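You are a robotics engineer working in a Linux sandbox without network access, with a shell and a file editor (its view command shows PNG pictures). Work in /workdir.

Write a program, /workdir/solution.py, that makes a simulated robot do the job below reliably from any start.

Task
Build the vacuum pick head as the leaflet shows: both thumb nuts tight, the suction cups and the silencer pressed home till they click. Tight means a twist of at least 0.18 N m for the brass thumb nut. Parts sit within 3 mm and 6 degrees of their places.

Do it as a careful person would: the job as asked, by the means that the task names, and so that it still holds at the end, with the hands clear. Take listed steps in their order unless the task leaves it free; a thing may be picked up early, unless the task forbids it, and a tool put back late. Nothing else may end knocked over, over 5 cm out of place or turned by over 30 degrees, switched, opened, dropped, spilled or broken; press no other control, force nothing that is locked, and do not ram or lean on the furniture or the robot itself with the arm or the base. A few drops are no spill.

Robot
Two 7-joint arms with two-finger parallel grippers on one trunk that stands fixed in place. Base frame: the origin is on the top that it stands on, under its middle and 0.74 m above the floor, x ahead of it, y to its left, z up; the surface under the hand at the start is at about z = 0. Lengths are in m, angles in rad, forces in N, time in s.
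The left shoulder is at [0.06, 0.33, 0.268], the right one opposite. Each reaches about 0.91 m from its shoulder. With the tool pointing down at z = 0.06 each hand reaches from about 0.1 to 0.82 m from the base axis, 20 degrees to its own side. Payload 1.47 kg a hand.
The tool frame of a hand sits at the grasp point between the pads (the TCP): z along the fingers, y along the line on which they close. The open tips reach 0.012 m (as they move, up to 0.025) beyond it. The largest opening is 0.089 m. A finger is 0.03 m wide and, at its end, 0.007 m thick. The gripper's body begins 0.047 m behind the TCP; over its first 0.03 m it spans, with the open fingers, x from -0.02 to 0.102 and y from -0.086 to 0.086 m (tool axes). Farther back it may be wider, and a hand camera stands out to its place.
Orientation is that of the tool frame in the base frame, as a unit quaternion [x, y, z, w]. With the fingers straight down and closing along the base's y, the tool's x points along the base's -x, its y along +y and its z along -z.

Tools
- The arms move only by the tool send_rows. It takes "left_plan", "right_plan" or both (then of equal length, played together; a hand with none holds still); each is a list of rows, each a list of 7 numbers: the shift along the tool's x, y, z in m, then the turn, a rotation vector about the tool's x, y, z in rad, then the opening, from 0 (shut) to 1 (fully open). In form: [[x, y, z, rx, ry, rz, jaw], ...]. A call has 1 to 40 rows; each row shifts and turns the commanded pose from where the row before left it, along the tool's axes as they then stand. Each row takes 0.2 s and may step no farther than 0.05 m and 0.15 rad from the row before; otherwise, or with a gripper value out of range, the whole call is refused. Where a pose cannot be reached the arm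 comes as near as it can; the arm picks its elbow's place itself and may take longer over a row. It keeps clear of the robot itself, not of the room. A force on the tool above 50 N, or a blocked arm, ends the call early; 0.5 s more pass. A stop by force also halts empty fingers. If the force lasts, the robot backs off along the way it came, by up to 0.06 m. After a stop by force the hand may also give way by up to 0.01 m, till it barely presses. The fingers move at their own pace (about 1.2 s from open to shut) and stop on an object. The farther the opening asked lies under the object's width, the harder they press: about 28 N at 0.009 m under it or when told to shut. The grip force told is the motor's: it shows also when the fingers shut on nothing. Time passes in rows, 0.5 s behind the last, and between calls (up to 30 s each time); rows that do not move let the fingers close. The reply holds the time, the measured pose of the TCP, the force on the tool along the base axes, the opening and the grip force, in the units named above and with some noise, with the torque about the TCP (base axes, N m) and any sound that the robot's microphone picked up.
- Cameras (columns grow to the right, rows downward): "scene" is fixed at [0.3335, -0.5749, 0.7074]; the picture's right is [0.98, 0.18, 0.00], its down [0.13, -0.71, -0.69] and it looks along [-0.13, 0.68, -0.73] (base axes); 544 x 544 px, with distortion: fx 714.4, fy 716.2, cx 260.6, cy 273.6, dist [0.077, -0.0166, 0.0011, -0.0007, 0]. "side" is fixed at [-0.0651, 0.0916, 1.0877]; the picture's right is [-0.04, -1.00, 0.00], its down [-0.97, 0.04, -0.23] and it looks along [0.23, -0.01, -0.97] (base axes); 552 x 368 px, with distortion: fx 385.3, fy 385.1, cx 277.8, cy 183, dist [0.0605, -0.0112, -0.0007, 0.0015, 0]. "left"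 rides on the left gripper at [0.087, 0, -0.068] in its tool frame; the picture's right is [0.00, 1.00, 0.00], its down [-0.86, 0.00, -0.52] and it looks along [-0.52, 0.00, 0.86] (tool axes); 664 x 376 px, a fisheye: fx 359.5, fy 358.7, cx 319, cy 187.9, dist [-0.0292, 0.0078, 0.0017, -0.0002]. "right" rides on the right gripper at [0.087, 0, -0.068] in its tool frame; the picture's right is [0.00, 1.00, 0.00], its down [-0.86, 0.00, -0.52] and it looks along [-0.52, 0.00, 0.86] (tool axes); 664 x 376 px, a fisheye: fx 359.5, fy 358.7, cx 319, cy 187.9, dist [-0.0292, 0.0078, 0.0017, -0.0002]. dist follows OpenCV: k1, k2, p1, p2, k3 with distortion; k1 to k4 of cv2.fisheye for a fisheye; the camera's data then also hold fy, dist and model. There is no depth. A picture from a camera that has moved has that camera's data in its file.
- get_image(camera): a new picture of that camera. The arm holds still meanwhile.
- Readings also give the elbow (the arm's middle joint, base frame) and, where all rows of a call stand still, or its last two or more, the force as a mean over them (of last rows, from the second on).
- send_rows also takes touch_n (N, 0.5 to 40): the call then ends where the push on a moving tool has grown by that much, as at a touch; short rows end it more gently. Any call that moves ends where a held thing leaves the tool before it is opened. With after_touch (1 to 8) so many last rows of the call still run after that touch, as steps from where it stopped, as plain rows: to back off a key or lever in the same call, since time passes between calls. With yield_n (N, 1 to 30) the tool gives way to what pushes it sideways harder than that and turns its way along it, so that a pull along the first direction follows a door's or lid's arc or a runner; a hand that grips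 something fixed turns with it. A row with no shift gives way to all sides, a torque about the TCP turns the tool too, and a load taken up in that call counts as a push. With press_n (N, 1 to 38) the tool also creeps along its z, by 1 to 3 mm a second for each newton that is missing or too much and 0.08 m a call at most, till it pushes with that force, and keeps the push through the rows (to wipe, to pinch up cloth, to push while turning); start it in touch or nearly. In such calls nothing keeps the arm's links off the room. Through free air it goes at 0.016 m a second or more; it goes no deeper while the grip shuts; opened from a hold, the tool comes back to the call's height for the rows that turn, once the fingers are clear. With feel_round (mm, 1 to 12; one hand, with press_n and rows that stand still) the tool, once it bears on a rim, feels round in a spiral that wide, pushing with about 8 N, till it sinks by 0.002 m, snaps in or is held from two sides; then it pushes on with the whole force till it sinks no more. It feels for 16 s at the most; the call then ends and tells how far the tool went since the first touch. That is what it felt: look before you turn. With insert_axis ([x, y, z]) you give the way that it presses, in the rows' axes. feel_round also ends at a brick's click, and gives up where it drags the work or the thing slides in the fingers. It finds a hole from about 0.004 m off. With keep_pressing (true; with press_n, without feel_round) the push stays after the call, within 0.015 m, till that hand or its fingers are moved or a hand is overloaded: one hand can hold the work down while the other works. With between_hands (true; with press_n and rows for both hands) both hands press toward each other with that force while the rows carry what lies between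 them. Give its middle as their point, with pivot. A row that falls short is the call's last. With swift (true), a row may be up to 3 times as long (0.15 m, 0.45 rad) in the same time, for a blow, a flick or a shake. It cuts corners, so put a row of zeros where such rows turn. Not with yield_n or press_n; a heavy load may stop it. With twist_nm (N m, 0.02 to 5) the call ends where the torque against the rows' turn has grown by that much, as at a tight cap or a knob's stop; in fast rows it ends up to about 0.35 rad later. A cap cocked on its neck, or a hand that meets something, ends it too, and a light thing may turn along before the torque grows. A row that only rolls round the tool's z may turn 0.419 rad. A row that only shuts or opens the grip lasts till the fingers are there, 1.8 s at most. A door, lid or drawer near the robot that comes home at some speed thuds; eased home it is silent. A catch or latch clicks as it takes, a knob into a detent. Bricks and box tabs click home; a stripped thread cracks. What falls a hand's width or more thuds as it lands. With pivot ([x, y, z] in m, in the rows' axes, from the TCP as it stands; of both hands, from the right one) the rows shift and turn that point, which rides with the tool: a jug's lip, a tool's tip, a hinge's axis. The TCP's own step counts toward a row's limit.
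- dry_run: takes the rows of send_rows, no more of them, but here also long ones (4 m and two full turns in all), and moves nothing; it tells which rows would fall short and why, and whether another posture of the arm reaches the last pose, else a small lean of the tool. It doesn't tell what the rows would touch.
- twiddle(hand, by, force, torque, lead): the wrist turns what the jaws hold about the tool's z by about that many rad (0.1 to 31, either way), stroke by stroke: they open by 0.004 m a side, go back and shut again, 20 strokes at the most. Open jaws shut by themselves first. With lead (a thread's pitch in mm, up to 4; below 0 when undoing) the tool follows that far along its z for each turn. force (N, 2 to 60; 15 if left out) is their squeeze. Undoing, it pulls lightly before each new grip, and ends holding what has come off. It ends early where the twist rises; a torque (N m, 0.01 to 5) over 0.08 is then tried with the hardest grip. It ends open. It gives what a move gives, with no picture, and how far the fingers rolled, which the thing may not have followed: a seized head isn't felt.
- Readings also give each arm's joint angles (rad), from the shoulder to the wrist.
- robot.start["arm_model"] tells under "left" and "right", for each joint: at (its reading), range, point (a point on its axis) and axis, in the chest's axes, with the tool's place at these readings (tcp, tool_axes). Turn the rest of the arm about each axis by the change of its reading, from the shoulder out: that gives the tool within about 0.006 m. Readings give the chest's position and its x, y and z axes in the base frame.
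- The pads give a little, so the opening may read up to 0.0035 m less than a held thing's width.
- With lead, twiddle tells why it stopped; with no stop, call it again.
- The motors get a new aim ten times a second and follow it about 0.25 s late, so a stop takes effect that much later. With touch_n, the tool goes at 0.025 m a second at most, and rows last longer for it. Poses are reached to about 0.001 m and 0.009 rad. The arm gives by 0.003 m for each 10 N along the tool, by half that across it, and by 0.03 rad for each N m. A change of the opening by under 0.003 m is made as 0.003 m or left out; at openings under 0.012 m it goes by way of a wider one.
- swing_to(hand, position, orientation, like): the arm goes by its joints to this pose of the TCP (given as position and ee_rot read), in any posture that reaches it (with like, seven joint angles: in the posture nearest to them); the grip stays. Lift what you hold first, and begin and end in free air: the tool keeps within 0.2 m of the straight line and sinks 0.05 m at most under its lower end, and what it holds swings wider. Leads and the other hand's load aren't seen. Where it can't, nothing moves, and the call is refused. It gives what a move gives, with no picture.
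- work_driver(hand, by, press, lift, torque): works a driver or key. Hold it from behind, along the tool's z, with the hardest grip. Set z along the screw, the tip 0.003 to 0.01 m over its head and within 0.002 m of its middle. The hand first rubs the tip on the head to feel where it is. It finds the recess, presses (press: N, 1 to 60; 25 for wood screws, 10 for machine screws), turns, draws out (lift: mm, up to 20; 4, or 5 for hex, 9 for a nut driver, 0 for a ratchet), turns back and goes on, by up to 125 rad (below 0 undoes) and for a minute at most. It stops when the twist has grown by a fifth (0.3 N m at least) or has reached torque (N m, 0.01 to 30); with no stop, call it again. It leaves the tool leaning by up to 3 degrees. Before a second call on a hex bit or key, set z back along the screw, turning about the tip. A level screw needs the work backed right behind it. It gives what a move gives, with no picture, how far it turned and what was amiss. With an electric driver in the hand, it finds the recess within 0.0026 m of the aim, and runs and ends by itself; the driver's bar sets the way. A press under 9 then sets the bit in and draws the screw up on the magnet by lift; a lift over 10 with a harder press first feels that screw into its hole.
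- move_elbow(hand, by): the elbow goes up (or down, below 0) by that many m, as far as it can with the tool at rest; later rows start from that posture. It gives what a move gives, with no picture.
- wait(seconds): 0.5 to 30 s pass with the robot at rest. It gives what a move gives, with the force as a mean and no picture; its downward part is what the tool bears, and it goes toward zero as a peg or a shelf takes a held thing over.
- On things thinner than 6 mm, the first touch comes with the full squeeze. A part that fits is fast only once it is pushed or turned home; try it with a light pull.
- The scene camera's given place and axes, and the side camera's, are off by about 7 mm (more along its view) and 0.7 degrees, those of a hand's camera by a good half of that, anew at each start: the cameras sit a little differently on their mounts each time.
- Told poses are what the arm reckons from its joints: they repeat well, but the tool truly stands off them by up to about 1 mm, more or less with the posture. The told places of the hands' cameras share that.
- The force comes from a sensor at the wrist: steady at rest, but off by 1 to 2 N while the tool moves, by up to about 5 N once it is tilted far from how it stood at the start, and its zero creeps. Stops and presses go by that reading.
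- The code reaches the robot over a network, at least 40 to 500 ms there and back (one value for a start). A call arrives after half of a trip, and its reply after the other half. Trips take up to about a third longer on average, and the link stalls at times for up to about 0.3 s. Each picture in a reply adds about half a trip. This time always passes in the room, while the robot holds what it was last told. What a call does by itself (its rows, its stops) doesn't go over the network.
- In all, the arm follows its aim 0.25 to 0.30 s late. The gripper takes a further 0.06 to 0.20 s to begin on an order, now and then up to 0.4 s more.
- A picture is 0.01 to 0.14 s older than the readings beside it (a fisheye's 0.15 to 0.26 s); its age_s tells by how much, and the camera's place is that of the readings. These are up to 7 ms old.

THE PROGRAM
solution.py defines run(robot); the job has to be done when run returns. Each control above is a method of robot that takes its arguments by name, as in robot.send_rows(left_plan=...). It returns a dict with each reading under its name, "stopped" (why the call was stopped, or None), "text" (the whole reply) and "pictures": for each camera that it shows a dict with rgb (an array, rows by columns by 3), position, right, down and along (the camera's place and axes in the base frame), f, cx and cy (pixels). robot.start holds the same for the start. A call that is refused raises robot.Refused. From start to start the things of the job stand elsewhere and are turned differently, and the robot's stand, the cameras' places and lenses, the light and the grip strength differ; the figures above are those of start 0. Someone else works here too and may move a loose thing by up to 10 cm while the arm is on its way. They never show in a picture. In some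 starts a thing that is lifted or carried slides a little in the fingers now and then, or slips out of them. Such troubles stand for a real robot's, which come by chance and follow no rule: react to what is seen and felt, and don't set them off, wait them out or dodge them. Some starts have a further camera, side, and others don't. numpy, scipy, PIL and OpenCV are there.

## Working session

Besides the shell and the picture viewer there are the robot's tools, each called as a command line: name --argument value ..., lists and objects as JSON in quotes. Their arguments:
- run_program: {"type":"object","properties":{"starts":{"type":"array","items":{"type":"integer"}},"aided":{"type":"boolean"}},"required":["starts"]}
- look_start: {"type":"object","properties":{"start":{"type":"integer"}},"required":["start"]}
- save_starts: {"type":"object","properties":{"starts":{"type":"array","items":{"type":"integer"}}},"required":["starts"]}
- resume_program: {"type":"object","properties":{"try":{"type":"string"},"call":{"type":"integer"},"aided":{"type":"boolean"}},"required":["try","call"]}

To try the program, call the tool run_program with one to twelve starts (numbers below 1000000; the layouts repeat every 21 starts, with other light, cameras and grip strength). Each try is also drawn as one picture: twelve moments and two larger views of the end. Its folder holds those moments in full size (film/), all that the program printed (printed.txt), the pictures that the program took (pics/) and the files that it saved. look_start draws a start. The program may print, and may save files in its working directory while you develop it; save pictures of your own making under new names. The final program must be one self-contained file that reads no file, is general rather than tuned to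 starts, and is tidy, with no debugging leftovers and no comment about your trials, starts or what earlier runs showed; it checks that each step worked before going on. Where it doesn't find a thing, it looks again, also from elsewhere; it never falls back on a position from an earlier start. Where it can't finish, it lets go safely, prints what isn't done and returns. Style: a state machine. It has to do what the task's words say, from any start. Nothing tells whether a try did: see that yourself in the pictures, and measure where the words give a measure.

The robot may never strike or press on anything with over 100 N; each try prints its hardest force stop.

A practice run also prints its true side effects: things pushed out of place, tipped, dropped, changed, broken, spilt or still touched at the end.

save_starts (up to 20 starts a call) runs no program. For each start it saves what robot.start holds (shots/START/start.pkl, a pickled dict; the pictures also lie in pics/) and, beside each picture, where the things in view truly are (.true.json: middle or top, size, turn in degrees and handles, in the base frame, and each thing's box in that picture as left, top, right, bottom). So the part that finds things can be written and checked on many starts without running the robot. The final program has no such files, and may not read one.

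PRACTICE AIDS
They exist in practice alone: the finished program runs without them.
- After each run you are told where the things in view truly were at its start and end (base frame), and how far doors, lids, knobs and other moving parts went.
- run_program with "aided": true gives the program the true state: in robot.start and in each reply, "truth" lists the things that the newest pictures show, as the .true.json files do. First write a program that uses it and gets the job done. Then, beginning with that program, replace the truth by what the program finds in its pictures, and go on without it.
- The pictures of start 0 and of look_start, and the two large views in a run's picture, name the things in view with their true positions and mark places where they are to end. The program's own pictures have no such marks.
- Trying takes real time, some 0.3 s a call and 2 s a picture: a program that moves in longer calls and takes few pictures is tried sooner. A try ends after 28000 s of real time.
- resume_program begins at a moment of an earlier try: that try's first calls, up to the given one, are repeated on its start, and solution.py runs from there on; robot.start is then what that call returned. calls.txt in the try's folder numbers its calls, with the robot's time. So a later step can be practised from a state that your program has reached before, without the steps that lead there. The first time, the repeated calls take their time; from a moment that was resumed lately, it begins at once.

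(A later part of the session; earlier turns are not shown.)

```bash
cd /workdir; sed -n 1,320p dev/c_sight.py
```

```text
# ------------------------------------------------------------------- sight

MOUNT = np.array([[0, -.8559, -.51716, .08657], [1, 0, 0, 0], [0, -.51716, .8559, -.0683], [0, 0, 0, 1]])
TABLE_GREEN = np.array([0.72, 1.0, 0.84])
CHANNELS = {"pale": (1, 0, 0), "dark": (0, -1, 0), "blue": (-.5, -.5, 1), "gold": (1, -.6, -.4)}
COMPASS = circle(0, 1.0, 0.0, 20)[:, :2]
COARSE = 4  # pixels for each cell of a coarse picture


def table_colour(pictures):
    """The table's colour in one camera: the greenest large part of its pictures."""
    pixels = np.vstack([picture["rgb"][::8, ::8].reshape(-1, 3) for picture in pictures]) + 1.0
    pixels = pixels[pixels[:, 1] > np.percentile(pixels[:, 1], 30)]
    greenness = np.log(pixels) @ [-1, 2, -1]
    return np.median(pixels[greenness > 0.8 * np.percentile(greenness, 85)], axis=0)


class View:
    """A hand camera's picture, balanced on the table's green, with what the robot itself hides."""

    def __init__(self, picture, tool, opening, robot_beads, mount, table):
        self.focal = np.array([picture["f"], picture["fy"]])
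        self.centre = np.array([picture["cx"], picture["cy"]])
        self.bend = np.r_[picture["dist"][3::-1], 1.0]
        self.size = np.array(picture["rgb"].shape[1::-1])
        self.tool, self.opening, self.robot_beads = tool, opening, robot_beads
        self.aim(mount)
        self.balance(cv2.GaussianBlur(picture["rgb"].astype(np.float32), (0, 0), 0.7), table)

    def aim(self, mount):
        self.frame = self.tool @ mount
        self.into, self.eye = inverse(self.frame), self.frame[:3, 3]
        cells = [np.arange((COARSE - 1) / 2, size, COARSE) for size in self.size]
        self.coarse_rays = self.rays(np.stack(np.meshgrid(*cells), -1))
        self.cover = np.full(self.size[::-1], np.inf, np.float32)
        fingers = place_beads(self.tool, finger_beads(self.opening))
        for spheres, in_front in ((self.robot_beads, False), (fingers, True)):
            far = np.linalg.norm(spheres[:, :3] - self.eye, axis=1)
            spots, ahead = self.project(spheres[:, :3]), carry(self.into, spheres[:, :3])[:, 2] / far
            for n in np.argsort(-far):
                if ahead[n] > 0.2:
                    radius = self.focal[0] * spheres[n, 3] / far[n] * (1.3 - 0.25 * ahead[n]) + 3
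                    cv2.circle(self.cover, spots[n].round().astype(int), int(radius),
                               0.0 if in_front else far[n] - 0.3 * spheres[n, 3], -1)

    def balance(self, rgb, table):
        """Scale the colours so that the table has its known green, and sort the pixels by colour."""
        coarse = (cv2.resize(rgb, self.coarse_rays.shape[1::-1], interpolation=cv2.INTER_AREA) + 1) / table
        alike = np.linalg.norm(np.log(coarse / coarse[..., 1:2]), axis=-1) < 0.08
        light = np.median(np.r_[coarse[alike, 1], np.ones(200)])
        self.rgb = rgb * np.float32(TABLE_GREEN / table / light)
        red, green, blue = np.moveaxis(cv2.GaussianBlur(self.rgb, (0, 0), 0.7) + np.float32(0.04), -1, 0)
        warm, cold = np.log(red / green / 0.73), np.log(blue / green / 0.845)
        plain = (warm > 0.13) & (warm < 0.65) & (np.abs(cold - 0.1) < 0.35)
        masks = {"table": (warm < 0.11) & (warm > -0.3) & (np.abs(cold) < 0.1) & (green > 0.3),
                 "blue": (cold - warm > 0.55) & (cold > 0.3),
                 "gold": (cold < -0.3) & (warm > 0.0) & (warm < 0.95),
                 "yellow": (cold < -0.92) & (green > 0.65),
                 "glare": (warm > 0.2) & (warm < 0.65) & (cold < 0.2) & (red > 1.2),
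                 "red": warm > 0.95,
                 "grey": plain,
                 "pale": plain & (red > 0.95),
                 "dark": plain & (green < 0.75)}
        self.masks = {colour: mask.astype(np.uint8) for colour, mask in masks.items()}

    def behind(self, colour):
        """The same view, but with the pixels of a colour taken to hide whatever is there."""
        view = copy.copy(self)
        view.cover = np.where(cv2.dilate(self.masks[colour], disc(2)), np.float32(0), self.cover)
        return view

    def project(self, points):
        seen = carry(self.into, points)
        aside = np.hypot(seen[..., 0], seen[..., 1]) + 1e-12
        angle = np.minimum(np.arctan2(aside, seen[..., 2]), 1.5)
        scale = angle * np.polyval(self.bend, angle ** 2) / aside
        return seen[..., :2] * scale[..., None] * self.focal + self.centre

    def rays(self, spots):
        plane = (spots - self.centre) / self.focal
        angle = bent = np.linalg.norm(plane, axis=-1, keepdims=True)
        for _ in range(4):
            angle = bent / np.polyval(self.bend, angle ** 2)
        return np.concatenate([unit(plane) * np.sin(angle), np.cos(angle)], -1) @ self.frame[:3, :3].T

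    def on_level(self, rays, z):
        return self.eye + rays * (self.eye[2] - z) / np.maximum(-rays[..., 2:], 0.05)

    @staticmethod
    def sample(image, spots, how=cv2.INTER_NEAREST):
        return cv2.remap(image, spots.astype(np.float32), None, how)

    def shows(self, points, solids):
        """Which points lie in the picture, hidden neither by the robot nor by these bodies."""
        spots, far = self.project(points), np.linalg.norm(points - self.eye, axis=-1)
        inside = np.all((spots > 4) & (spots < self.size - 5), axis=-1)
        return (inside & (self.sample(self.cover, spots[None])[0] > far)
                & (solids.depth(self.eye, unit(points - self.eye)) > far - 0.002))

    def outline(self, kind, frame):
        """Points on a kind's edges as they would show here, with outward directions and channels."""
        out, eye = [], carry(inverse(frame), self.eye)
        for rim in kind.rims:
            if rim.side * unit(eye - rim.points[0])[2] < 0.3 * abs(rim.side):
                continue
            shown = dot(eye - rim.points, rim.outward) > 0
            points = rim.points - np.outer(shown, rim.sink * UP)
            spots, ahead, beside = self.project(carry(frame, np.stack(
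                [points, points + 1e-4 * rim.along, points + 1e-4 * rim.outward])))
            normals = unit(ahead - spots)[:, ::-1] * [1, -1]
            out.append((points, normals * np.sign(dot(normals, beside - spots))[:, None], rim.colour))
        for colour, cloud in kind.knobs:
            out.append((cloud[np.argmax(self.project(carry(frame, cloud)) @ COMPASS.T, 0)], COMPASS, colour))
        return (carry(frame, np.vstack([points for points, _, _ in out])),
                np.vstack([normals for _, normals, _ in out]),
                np.vstack([np.tile(CHANNELS[colour], (len(points), 1)) for points, _, colour in out]))

    def edges(self, spots, normals, channels, reach):
        """How far along each normal its channel falls most steeply, in pixels; nan where it doesn't."""
        steps = np.arange(-reach - 1.5, reach + 1.6, 0.5)
        lines, aside = spots[:, None] + steps[:, None] * normals[:, None], normals[:, None, ::-1] * [1, -1]
        colours = sum(self.sample(self.rgb, lines + side * aside, cv2.INTER_LINEAR) for side in (-1, 0, 1))
        profile = dot(colours, channels[:, None]) / 3
        fall = profile[:, :-4] - profile[:, 4:]
        before, here, after, steps = fall[:, :-2], fall[:, 1:-1], fall[:, 2:], steps[3:-3]
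        worth = (here >= before) * (here > after) * (here > 0.06) * here * np.exp(-(steps / reach) ** 2)
        best = np.arange(len(spots)), np.argmax(worth, axis=1)
        nudge = 0.25 * (before - after)[best] / np.minimum((before - 2 * here + after)[best], -1e-6)
        return np.where(worth[best] > 0, steps[best[1]] + nudge, np.nan)

    def stencil(self, cloud, origin=(0, 0), size=None):
        """The outline of a cloud of points, filled, in the picture or in a window of it."""
        image = np.zeros(self.size[::-1] if size is None else size, np.uint8)
        corners = np.round(8 * (self.project(cloud) - origin)).astype(np.int32)
        return cv2.fillConvexPoly(image, cv2.convexHull(corners), 1, shift=3)


@dataclass
class Fit:
    frame: np.ndarray
    quality: float  # share of the edge points in view that lie on an edge of the picture
    shown: float    # share of the edge points that are in view
    count: float    # and their number


def fit(sights, frame, slack, reaches, others, hinge=None, close=1.2):
    """Move a frame till the members' edges in each (view, members) lie on those of the picture.

    It moves along and about the axes of hinge, about as far as slack says for each of the six.
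    The shares count for the worse of the hinge's x and y, so that a bar's ends weigh as its sides do.
    """
    hinge = frame if hinge is None else hinge
    slack, moved, start = np.asarray(slack, float), np.zeros(6), inverse(hinge) @ frame
    for reach in reaches:
        matches = []
        for view, members in sights:
            for n, (kind, place) in enumerate(members):
                points, normals, channels = view.outline(kind, frame @ place)
                shown = view.shows(points, others + Solids([(k, frame @ p) for k, p in members[n + 1:]]))
                spots = view.project(points)
                goals = dot(spots, normals) + view.edges(spots, normals, channels, reach)
                matches.append((view, carry(start @ inverse(frame), points), normals, goals, shown))
        shown = np.concatenate([match[-1] for match in matches])
        if shown.sum() < 5:
            return Fit(frame, 0.0, 0.0, 0.0)
        for _ in range(3):
            slopes, misses = [], []
            for view, local, normals, goals, _ in matches:
                points = carry(pose(moved[:3], moved[3:]), local)
                reached = dot(view.project(carry(hinge, points + 1e-5 * np.eye(4, 3)[:, None])), normals)
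                pull = (reached[:3] - reached[3]).T / 1e-5
                slopes.append(np.c_[pull, np.cross(points - moved[:3], pull)])
                misses.append(goals - reached[3])
            slopes, misses = np.vstack(slopes), np.nan_to_num(np.concatenate(misses), nan=1e3)
            trust = shown / (1 + (misses / (0.3 * reach)) ** 2) ** 2 / max(0.5 * reach, 1.0) ** 2
            weighted = (slopes * slack).T * trust
            moved += slack * np.linalg.solve(weighted @ (slopes * slack) + np.eye(6),
                                             weighted @ misses - moved / np.maximum(slack, 1e-9))
        frame = hinge @ pose(moved[:3], moved[3:]) @ start
    bearing = unit(slopes[:, :2]) ** 2
    return Fit(frame, np.min((shown & (np.abs(misses) < close)) @ bearing / (shown @ bearing + 0.3)),
               np.min(shown @ bearing / bearing.sum(axis=0)) * len(sights), np.min(shown @ bearing))


def fit_held(view, thing):
    """Fit a part between the pads, which leave it free to slide down and to pitch."""
    sideways = 0.0 if thing.kind.round else 1.0
    slack = (.0015, .0005 * sideways, .004, 0, .04, .005 * sideways)
    hinge = shifted(about(2, np.arctan2(-view.tool[0, 1], view.tool[1, 1])), view.tool[:3, 3])

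    def best_from(shifts, pitches):
        starts = [hinge @ pose((shift, 0, -drop), (0, pitch, 0)) @ inverse(hinge) @ thing.frame
                  for shift in shifts for drop in (0, 0.004) for pitch in pitches]
        return max((fit([(view, thing.features())], start, slack, (10, 6, 3, 2), Solids([]), hinge, close=1.8)
                    for start in starts), key=worth)

    def worth(found):
        return found.quality - 15 * min(distance(found.frame, thing.frame), 0.006)

    found = best_from(BARBS if thing.kind is PLATE else [0], [0])
    if found.quality > 0.75 or thing.kind.round:
        return found
    return max(found, best_from([0], rad([4, -4, 8, -8, 14, -14])), key=worth)


def finger_edges(opening):
    """The edges of the dark fingers that their hand's camera sees against the table."""
    y, z = opening / 2 - 0.0001, tip(opening)
    lines = [((.0157, y + .003, z - .0011), (.0157, y + .0055, z - .0011), 4, UP),
             ((.0157, y + .007, z - .003), (.0157, y + .007, z - .015), 6, (0, 1, 0))]
    if opening > 0.045:
        lines += [((-.011, y, z - .00015), (.009, y, z - .00015), 6, (0, -1, 0)),
                  ((-.01445, y, z - .005), (-.01445, y, z - .025), 6, (0, -1, 0))]
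    rims = [Rim("dark", np.linspace(a, b, count) * flip, unit(np.subtract(b, a)) * flip, flip * outward)
            for a, b, count, outward in lines for flip in np.array([[1, 1, 1], [1, -1, 1]])]
    return Kind("fingers", "dark", [], rims)


def calibrate(views):
    """Where a camera truly sits on its hand, from views of the fingers at several openings."""
    sights = []
    for view in views:
        view = copy.copy(view)
        view.tool = np.eye(4)
        view.aim(MOUNT)
        view.cover[:] = np.inf
        sights.append((view, [(finger_edges(view.opening), np.eye(4))]))
    shifts = np.array(list(itertools.product(range(-2, 3), repeat=3))) * (.004, .004, .007) @ MOUNT[:3, :3].T
    rough = sorted((fit(sights, pose(shift), [.005] * 3 + [0] * 3, (12, 6, 3), Solids([]), MOUNT) for shift in shifts),
                   key=lambda found: found.quality)
    found = max((fit(sights, start.frame, [.005] * 3 + [.01] * 3, (4, 2, 2), Solids([]), MOUNT) for start in rough[-4:]),
                key=lambda found: found.quality)
    if found.quality < 0.5:
        raise Trouble("the fingers do not show where they should")
    return inverse(found.frame) @ MOUNT


# ------------------------------------------------------- finding flat things

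CELL = 0.004
ROLLS = rad([25, -25, 45, -45, 65, -65])  # at which a fallen part may lean on something
GRID = np.stack(np.meshgrid(np.arange(-0.36, 0.68, CELL), np.arange(-1.0, 1.0, CELL), indexing="ij"), -1)


def from_above(views, z, solids, colours):
    """For each cell of the grid at a height: the share of the views in which it has each colour."""
    shares, total = np.zeros((len(colours),) + GRID.shape[:2], np.float32), np.zeros(GRID.shape[:2])
    for view in views:
        span = 1.5 * view.eye[2]
        window = tuple(slice(*np.clip((np.array([-span, span]) + at - first) / CELL, 0, 999).astype(int))
                       for at, first in zip(view.eye, GRID[0, 0]))
        points = np.dstack([GRID[window], np.full(total[window].shape, z)])
        spots, far = view.project(points), np.linalg.norm(points - view.eye, axis=-1)
        free = np.isinf(solids.depth(view.eye, view.coarse_rays)).astype(np.uint8)
        weight = view.sample(free, spots / COARSE - 0.4) * (view.sample(view.cover, spots) > far) / far ** 4
        total[window] += weight
        for share, colour in zip(shares, colours):
            share[window] += weight * view.sample(view.masks[colour], spots)
    return dict(zip(colours, shares / np.float32(total + 1e-9))), total > 0


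def likely_places(thing, views, solids):
    """The frames at which a thing's coloured rectangles agree best with the views."""
    members = [(kind, place) for kind, place in thing.members() if kind.face]
    face = [(colour, x + place[0, 3], y, half_x, half_y) for kind, place in members
            for colour, x, y, half_x, half_y in kind.face if kind is thing.kind or colour not in (None, "table")]
    colours = sorted({colour for colour, *_ in face if colour})
    level = 0.007 if thing.kind in (GASKET, PLATE) else 0.0
    shares, seen = from_above(views, level + max(kind.top + place[2, 3] for kind, place in members), solids, colours)
    if not seen.any():
        return []
    window = ndimage.find_objects(seen.astype(int))[0]
    layers = {colour: (share - shares[thing.kind.colour if colour == "table" else "table"])[window]
              for colour, share in shares.items()}
    for colour in {"blue", "gold"} & set(colours):
        layers[colour] = np.minimum(2 * cv2.dilate(shares[colour][window], np.ones((3, 3))), 1)
    span = int(max(np.hypot(abs(x) + half_x, abs(y) + half_y) for _, x, y, half_x, half_y in face) / CELL) + 1
    cells = np.dstack(np.mgrid[-span:span + 1, -span:span + 1]) * CELL
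    yaws = rad(np.arange(0, 360 if thing.kind in (MANIFOLD, EASEL) else 180, 5))
    scores = []
    for yaw in yaws:
        local, paint = cells @ about(2, yaw)[:2, :2], np.full(cells.shape[:2], -1)
        for colour, x, y, half_x, half_y in face:
            inside = np.all(np.abs(local - [x, y]) <= [half_x, half_y], axis=-1)
            paint[inside] = colours.index(colour) if colour else -1
        kernels = [(colour, np.float32(paint == n)) for n, colour in enumerate(colours) if n in paint]
        scores.append(sum(cv2.filter2D(layers[colour], -1, kernel / kernel.sum(), borderType=cv2.BORDER_CONSTANT)
                          for colour, kernel in kernels) / len(kernels))
    best, turn = np.max(scores, axis=0), np.argmax(scores, axis=0)
    out = []
    while len(out) < (14 if thing.kind is EASEL else 4) and best.max() > 0.25:
        cell = np.unravel_index(np.argmax(best), best.shape)
        out.append(flat(*GRID[window][cell], yaws[turn[cell]], level))
        best[np.linalg.norm(GRID[window] - GRID[window][cell], axis=-1) < 0.03] = -1
    return out


def leaning(kind, frame, roll, view):
    """The frame of a flat thing that stands on one long edge, where a view shows it as if it had this frame."""
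    top = carry(frame, (0, 0, kind.top))
    middle = view.on_level(unit(top - view.eye), kind.width / 2 * abs(np.sin(roll)) + kind.top * np.cos(roll))
    return shifted(about(2, yaw_of(frame)) @ about(0, roll) @ lifted(-kind.top), middle)


def fit_flat(thing, frame, views, others, reaches):
    """Fit a flat thing; one that may lie aslant is laid level if it nearly is."""
    sights, close = [(view, thing.features()) for view in views], 1.7 if len(views) == 1 else 2.2
    if thing.kind is EASEL:
        reaches, close = [max(reach, 6) for reach in reaches], 4.0
    if thing.kind in (GASKET, PLATE) or (thing.kind is FILTER and frame[2, 3] > 0.004):
        found = fit(sights, frame, (.01, .01, .008, .25, .06, .06), reaches, others, close=close)
        level = min((0.0, REST.top), key=lambda z: abs(z - found.frame[2, 3]))
        if abs(found.frame[2, 3] - level) > 0.003 or found.frame[2, 2] < np.cos(0.05):
            return found
        frame, reaches = flat(*found.frame[:2, 3], yaw_of(found.frame), level), reaches[-2:]
    elif frame[2, 2] > np.cos(0.05):
        frame = flat(*frame[:2, 3], yaw_of(frame), frame[2, 3] * (frame[2, 3] > 0.004))
    return fit(sights, frame, (.01, .01, .0005, .002, .002, .06), reaches, others, close=close)
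```

```bash
cd /workdir; sed -n 320,620p dev/c_sight.py
```

```text
    return fit(sights, frame, (.01, .01, .0005, .002, .002, .06), reaches, others, close=close)


# ------------------------------------------------------- finding round parts

ROUND_KINDS = {"gold": (NUT, SILENCER), "blue": (CUP,)}
ATTITUDES = [(0, 0.0)] + [(1, yaw) for yaw in rad(np.arange(0, 180, 20))]


def knob_stencil(view, members, colour):
    out = np.zeros(view.size[::-1], np.uint8)
    for kind, frame in members:
        for cloud in (cloud for knob_colour, cloud in kind.knobs if knob_colour == colour):
            out |= view.stencil(carry(frame, cloud))
    return out


def disc(radius):
    return cv2.getStructuringElement(cv2.MORPH_ELLIPSE, (2 * radius + 1,) * 2)


def filled(mask, filling):
    """A mask with the bays and holes of its blobs closed, as far as they are of a filling."""
    hulls = np.zeros_like(mask)
    for outline in cv2.findContours(mask, cv2.RETR_EXTERNAL, cv2.CHAIN_APPROX_SIMPLE)[0]:
        hull = cv2.convexHull(outline)
        if cv2.contourArea(outline) > 0.4 * cv2.contourArea(hull):
            cv2.fillConvexPoly(hulls, hull, 1)
    return mask | (hulls & filling)


def round_guesses(view, kind, spot, coloured, plain, members):
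    """The standing and the lying part of a kind that best cover the coloured pixels at a spot and spare the plain ones.

    They are on the table or on a member. Each comes as its score, itself and the shares of both that it covers.
    """
    ray, solids = view.rays(spot), Solids(members)
    reach = int(0.026 * view.focal[0] / np.linalg.norm(view.on_level(ray, 0.02) - view.eye)) + 3
    window = spot + np.dstack(np.meshgrid(*[np.arange(-2 * reach, 2 * reach + 1)] * 2))
    depth = np.minimum(solids.depth(view.eye, view.rays(window)), view.sample(view.cover, window))
    signs = view.sample(coloured, window) - np.float32(view.sample(plain, window))
    yellow = view.sample(view.masks["yellow"], spot + reach * np.linspace(0, 0.2, 5)[:, None, None] * COMPASS).mean()
    supports = [(0.0, None)] + [(frame[2, 3] + kind.top, Solids([(kind, frame)])) for kind, frame in members]
    best = [(0.0, None, 0.0, 1.0)] * 2
    for level, support in supports:
        if support and (level > 0.045 or support.distance(view.on_level(ray, level + 0.01)) > 0.025):
            continue
        shown = signs * (depth > np.linalg.norm(view.on_level(ray, level + 0.012) - view.eye) - 0.004)
        for quarters, yaw in ATTITUDES:
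            place = about(2, yaw) @ resting(kind, quarters)
            cloud = carry(place, kind.knobs[0][1])
            centre = cloud.mean(axis=0)
            inner = view.stencil(cloud - centre + view.on_level(ray, level + centre[2]),
                                 spot - reach, (2 * reach + 1,) * 2)
            near, wide = cv2.dilate(inner, disc(1)), cv2.dilate(inner, disc(3))
            scores = (cv2.matchTemplate(np.maximum(shown, 0), np.float32(0.5 * inner + near - 0.5 * wide), cv2.TM_CCORR)
                      + cv2.matchTemplate(np.minimum(shown, 0), np.float32(inner), cv2.TM_CCORR))
            _, score, _, (column, row) = cv2.minMaxLoc(scores)
            score *= (1 - quarters * (0.2 if kind is NUT else 0.07)) * (0.96 if support else 1.0)
            score *= 1 - 0.6 * abs(yellow - (kind is SILENCER))
            foot = view.on_level(view.rays(spot + [column - reach, row - reach]), level + centre[2]) - centre
            thing = Thing(kind, shifted(place, foot))
            if (score > best[quarters][0] and solids.distance(thing.middle) > 0.003
                    and (not support or support.distance(foot) < 0.002)):
                covered = shown[row:row + 2 * reach + 1, column:column + 2 * reach + 1][inner > 0]
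                best[quarters] = (score, thing, np.mean(covered > 0), np.mean(covered < 0))
    return best


def round_parts(view, colour, mask, members):
    """The loose round parts that show in a colour's mask, besides the known members."""
    known = cv2.dilate(knob_stencil(view, members, colour), disc(2))
    plain = 1 - cv2.dilate(view.masks["gold"] | view.masks["blue"] | mask, disc(1))
    coloured, found = mask * (1 - known), []
    untried = cv2.morphologyEx(coloured, cv2.MORPH_CLOSE, disc(1))
    for _ in range(14):
        _, thickness, _, spot = cv2.minMaxLoc(cv2.distanceTransform(untried, cv2.DIST_L2, 3))
        if thickness < 2.5:
            break
        cv2.circle(untried, spot, int(2 * thickness), 0, -1)
        guesses = [guess for kind in ROUND_KINDS[colour]
                   for guess in round_guesses(view, kind, np.array(spot, float), coloured, plain, members)]
        best, worth = None, 0.55 * max(guess[0] for guess in guesses)
        for score, thing, covered, bare in guesses:
            if covered < 0.35 or bare > 0.25 * covered or score < worth:
                continue
            thing.frame = turned_over(view, thing) if looks_reversed(view, thing) else thing.frame
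            edges = fit([(view, thing.members())], thing.frame, (.003, .003, 0, 0, 0, .3 * attitude(thing)), (4, 2),
                        Solids(members), stance(thing), close=1.5)
            thing.frame, thing.fresh = edges.frame, True
            thing.seen_from = np.linalg.norm(thing.middle - view.eye) / min(covered + bare + 0.15, 1.0) ** 2
            if edges.quality > 0.3 and score * (1 + edges.quality) / 2 > worth:
                best, worth = thing, score * (1 + edges.quality) / 2
        if best:
            found.append(best)
            members = members + best.placed()
            used = cv2.dilate(knob_stencil(view, best.placed(), colour), disc(2)) > 0
            coloured[used] = untried[used] = 0
    return found


def turned_over(view, thing):
    """A round part's frame if its ends are the other way about, with the same outline in a view."""
    middle = thing.kind.knobs[0][1][:, 2]
    middle = (middle.min() + middle.max()) / 2
    turned = Thing(thing.kind, thing.frame @ lifted(middle) @ about(0, np.pi) @ lifted(-middle))
    ray = thing.middle - view.eye
    return shifted(turned.frame, ray * (thing.middle[2] - turned.middle[2]) / min(ray[2], -0.02))


def looks_reversed(view, thing):
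    """Whether a near view shows a cup's socket, a nut's washer or a silencer's stem at the other end."""
    def mean(image, frame, radius, z):
        spots = view.project(carry(frame, circle(0, radius, z)))
        return view.sample(image, spots[None], cv2.INTER_LINEAR)[0].astype(float).mean(axis=0)

    kind, frames = thing.kind, (thing.frame, turned_over(view, thing))
    facing = unit(view.eye - thing.middle) @ thing.frame[:3, 2]
    if np.linalg.norm(thing.middle - view.eye) > (0.4 if kind is NUT else 0.3):
        return False
    if kind is NUT and attitude(thing) == 1:
        here, there = (mean(view.masks["grey"], frame, .007, .002) for frame in frames)
        return there > here + 0.1
    if kind is SILENCER or abs(facing) < 0.4:
        here, there = (mean(view.masks["table"], frame, .002, .005) for frame in frames)
        return kind is SILENCER and attitude(thing) == 1 and here > there + 0.3
    foot_first = frames[int(facing > 0)]
    if not view.shows(carry(foot_first, circle(0, .005, 0)), Solids([])).all():
        return False
    if kind is CUP:
        shade = mean(view.rgb, foot_first, .001, 0)[2] / mean(view.rgb, foot_first, .005, 0)[2]
        return shade < 0.7 if facing > 0 else shade > 0.9
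    washer, wheel = (np.log(mean(view.rgb, foot_first, *ring) + 0.05) @ (1, 0, -1) for ring in ((.006, 0), (.011, .005)))
    return washer < 0.4 * wheel if facing > 0 else washer > 0.7 * wheel


# ------------------------------------------------------------ what is known

class World:
    """Where the table and the things on it were last seen."""

    def __init__(self, views):
        self.things, self.lost_at = [], {}
        shares, _ = from_above(views, 0.0, Solids([]), ["table"])
        green = ndimage.binary_opening(shares["table"] > 0.6, iterations=3)
        labels, _ = ndimage.label(green)
        sizes = np.bincount(labels[green])
        self.edges = ConvexHull(GRID[green & (sizes[labels] > 0.15 * sizes.max())]).equations
        self.missing = [Thing(kind, np.eye(4)) for kind in FLAT_KINDS]
        for thing in list(self.missing):
            self.search(thing, views, Solids.of(self.things))
        for view in views:
            self.note_round_parts(view, [])

    def of_kind(self, *kinds):
        return [thing for thing in self.things if thing.kind in kinds]

    def without(self, *things):
        return [thing for thing in self.things if thing not in things]

    def loose(self, *besides):
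        """The parts other than the manifold."""
        return [thing for thing in self.without(*besides) if thing.kind in PARTS[1:]]

    def inland(self, points):
        """How far points lie inside the table's edges."""
        return -np.max(points[..., :2] @ self.edges[:, :2].T + self.edges[:, 2], axis=-1)

    def lose(self, thing):
        """Note that a thing is not where its frame says."""
        self.things, self.lost_at[thing.kind] = self.without(thing), thing.middle * [1, 1, 0]
        if not thing.kind.round:
            self.missing.append(thing)

    def note(self, thing, frame, distance):
        thing.frame, thing.seen_from, thing.fresh = frame, distance, True
        self.things = self.without(thing) + [thing]
        self.missing = [other for other in self.missing if other is not thing]

    def look(self, view, held, seat=None):
        """Bring all this up to date with a view; held is a list of what the hand carries.

        The part on the seat that is being worked on is measured too: a flat one by itself,
        before it can mislead the manifold's fit, and a round one by that fit.
        """
        for thing in self.things:
            thing.fresh = False
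        if seat and not seat.kind.round:
            self.check_seat(view, seat)
        for thing in self.of_kind(*FLAT_KINDS):
            self.track(thing, view, Solids.of(self.without(thing) + held))
        for thing in list(self.missing):
            self.search(thing, [view], Solids.of(self.things + held))
        if seat and seat.kind.round:
            self.check_seat(view, seat)
        self.note_round_parts(view, held)

    def track(self, thing, view, others):
        """Fit a flat thing where it was; if it has been moved, look for it all over the view."""
        spheres = place_beads(thing.frame, thing.beads())
        skin = spheres[:, :3] + spheres[:, 3:] * UP
        skin, far = skin[view.shows(skin, others)], np.linalg.norm(thing.middle - view.eye)
        if len(skin) < 0.08 * len(spheres) or far > 0.5:
            return
        found = fit_flat(thing, thing.frame, [view], others, (10, 6, 3, 2))
        if found.quality < 0.7 and far < 0.3:
            found = max([found] + [fit_flat(thing, thing.frame @ flat(*step), [view], others, (7, 3, 2))
                                   for step in 0.006 * COMPASS[::3]], key=lambda found: found.quality)
        if found.quality > 0.6 and found.count > 4:
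            if far < max(0.3, thing.seen_from) or distance(found.frame, thing.frame) > 0.012 * far:
                self.note(thing, found.frame, far)
            return
        if len(skin) >= 0.25 * len(spheres):
            if view.sample(view.masks["table"], view.project(skin)[None]).mean() > 0.6:
                self.lose(thing)
                return
            if far < 0.3:
                self.search(thing, [view], others)
        unmoved = distance(found.frame, thing.frame) < 0.003 and found.quality > 0.35 and found.count > 8
        if thing.kind is MANIFOLD and unmoved and far < 0.3 and not thing.fresh:
            self.note(thing, found.frame, far)

    def search(self, thing, views, others):
        """Look for a flat thing all over some views, lying or else leaning, and note it if it is there."""
        def possible(found):
            spheres = place_beads(found.frame, thing.beads())
            buried = others.distance(spheres[:, :3], 0.06) < spheres[:, 3] - 0.003
            return found.shown > 0.2 and self.inland(found.frame[:3, 3]) > -0.2 and buried.mean() < 0.3

        def best_from(frames):
            fits = (fit_flat(thing, frame, views, others, (12, 8, 4, 3)) for frame in frames)
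            return max(filter(possible, fits), key=lambda found: found.quality, default=Fit(thing.frame, 0.0, 0.0, 0.0))

        places = likely_places(thing, views, others)
        best = best_from(places)
        if best.quality < 0.7 and thing.kind in (GASKET, PLATE) and len(views) == 1:
            other = best_from(leaning(thing.kind, frame, roll, views[0]) for frame in places[:2] for roll in ROLLS)
            best = other if other.quality > best.quality + 0.05 else best
        if best.quality > 0.55:
            self.note(thing, best.frame, 2 * min(np.linalg.norm(best.frame[:3, 3] - view.eye) for view in views))

    def note_round_parts(self, view, held):
        """Keep the round parts that are hidden here or known better, and find all others anew."""
        solids = Solids.of([thing for thing in self.things if not thing.kind.round] + held)
        ground, depth = view.on_level(view.coarse_rays, 0.012), solids.depth(view.eye, view.coarse_rays)
        far = np.linalg.norm(ground - view.eye, axis=-1)
        area, open_table = (cv2.resize(np.uint8(cells), view.size, interpolation=cv2.INTER_NEAREST) for cells in (
            (self.inland(ground) > -0.015) & (far < 0.7) & (depth > 0.7 * far),
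            ndimage.binary_erosion(np.isinf(depth), iterations=2, border_value=1)))
        glare = view.masks["glare"] * open_table * np.isinf(view.cover)
        masks = {"gold": filled(view.masks["gold"] | glare, 1 - view.masks["table"]), "blue": view.masks["blue"]}
        doubtful = []
        for thing in self.of_kind(NUT, SILENCER, CUP):
            far = np.linalg.norm(thing.middle - view.eye)
            skin = carry(thing.frame, thing.kind.knobs[0][1])
            if far < 0.65 and view.shows(skin + 0.012 * unit(view.eye - skin), solids).mean() > 0.8:
                inside = knob_stencil(view, thing.placed(), thing.kind.colour) > 0
                if masks[thing.kind.colour][inside].mean() < 0.3 or view.masks["table"][inside].mean() > 0.3:
                    self.lose(thing)
                elif far < max(1.2 * thing.seen_from, 0.3):
                    self.things.remove(thing)
                    doubtful.append(thing)
        for colour, mask in masks.items():
            members = [member for thing in self.things + held for member in thing.placed()]
            sight = view.behind("blue") if colour == "gold" else view
            found = round_parts(sight, colour, mask * area, members)
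            for old in (thing for thing in doubtful if thing.kind.colour == colour):
                rivals = [new for new in found if new.fresh and np.linalg.norm(old.middle - new.middle) < 0.025]
                if all(new.seen_from > max(1.2 * old.seen_from, 0.3) for new in rivals):
                    found = [new for new in found if new not in rivals] + [old]
                for new in rivals:
                    if new.kind is old.kind and np.linalg.norm(old.middle - new.middle) < 0.009 \
                            and new.frame[:3, 2] @ old.frame[:3, 2] < -0.7:
                        new.frame = turned_over(view, new)
            for thing in found:
                if thing.fresh and looks_reversed(sight, thing):
                    thing.frame = turned_over(view, thing)
            self.things += found

    def check_seat(self, view, seat):
        """Measure how the part on a seat stands, or strike it off if it is not there."""
        manifold = next((thing for thing in self.things if seat in thing.fitted), None)
        if not manifold or np.linalg.norm(carry(manifold.frame, seat.place[:3, 3]) - view.eye) > 0.25:
            return
        kind, before = seat.kind, manifold.fitted.pop(seat)
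        places, slack = [before, seat.place], (.001, .001, .005, 0, 0, 0)
        if not kind.round:
            places += [lifted(rise) @ seat.place @ about(1, side * rise / 0.097)
                       for rise in (0.005, 0.011) for side in (1, -1)]
            slack = (.004, .004, .005, 0, .03, .02)
        found = max((fit([(view, [(kind, np.eye(4))])], manifold.frame @ place, slack, (10, 5, 3, 2),
                         Solids.of(self.things)) for place in places), key=lambda found: found.quality)
        place = inverse(manifold.frame) @ found.frame
        if found.shown < 0.2 or (kind.round and not manifold.fresh):
            manifold.fitted[seat] = before
        elif found.quality > 0.4 and np.hypot(place[0, 3] - seat.x, place[1, 3]) < (0.003 if kind.round else 0.008):
            manifold.fitted[seat] = lifted(place[2, 3], seat.x) @ about(1, -np.arcsin(place[2, 0]))
        elif not kind.round:
            self.things.append(Thing(kind, found.frame))
```

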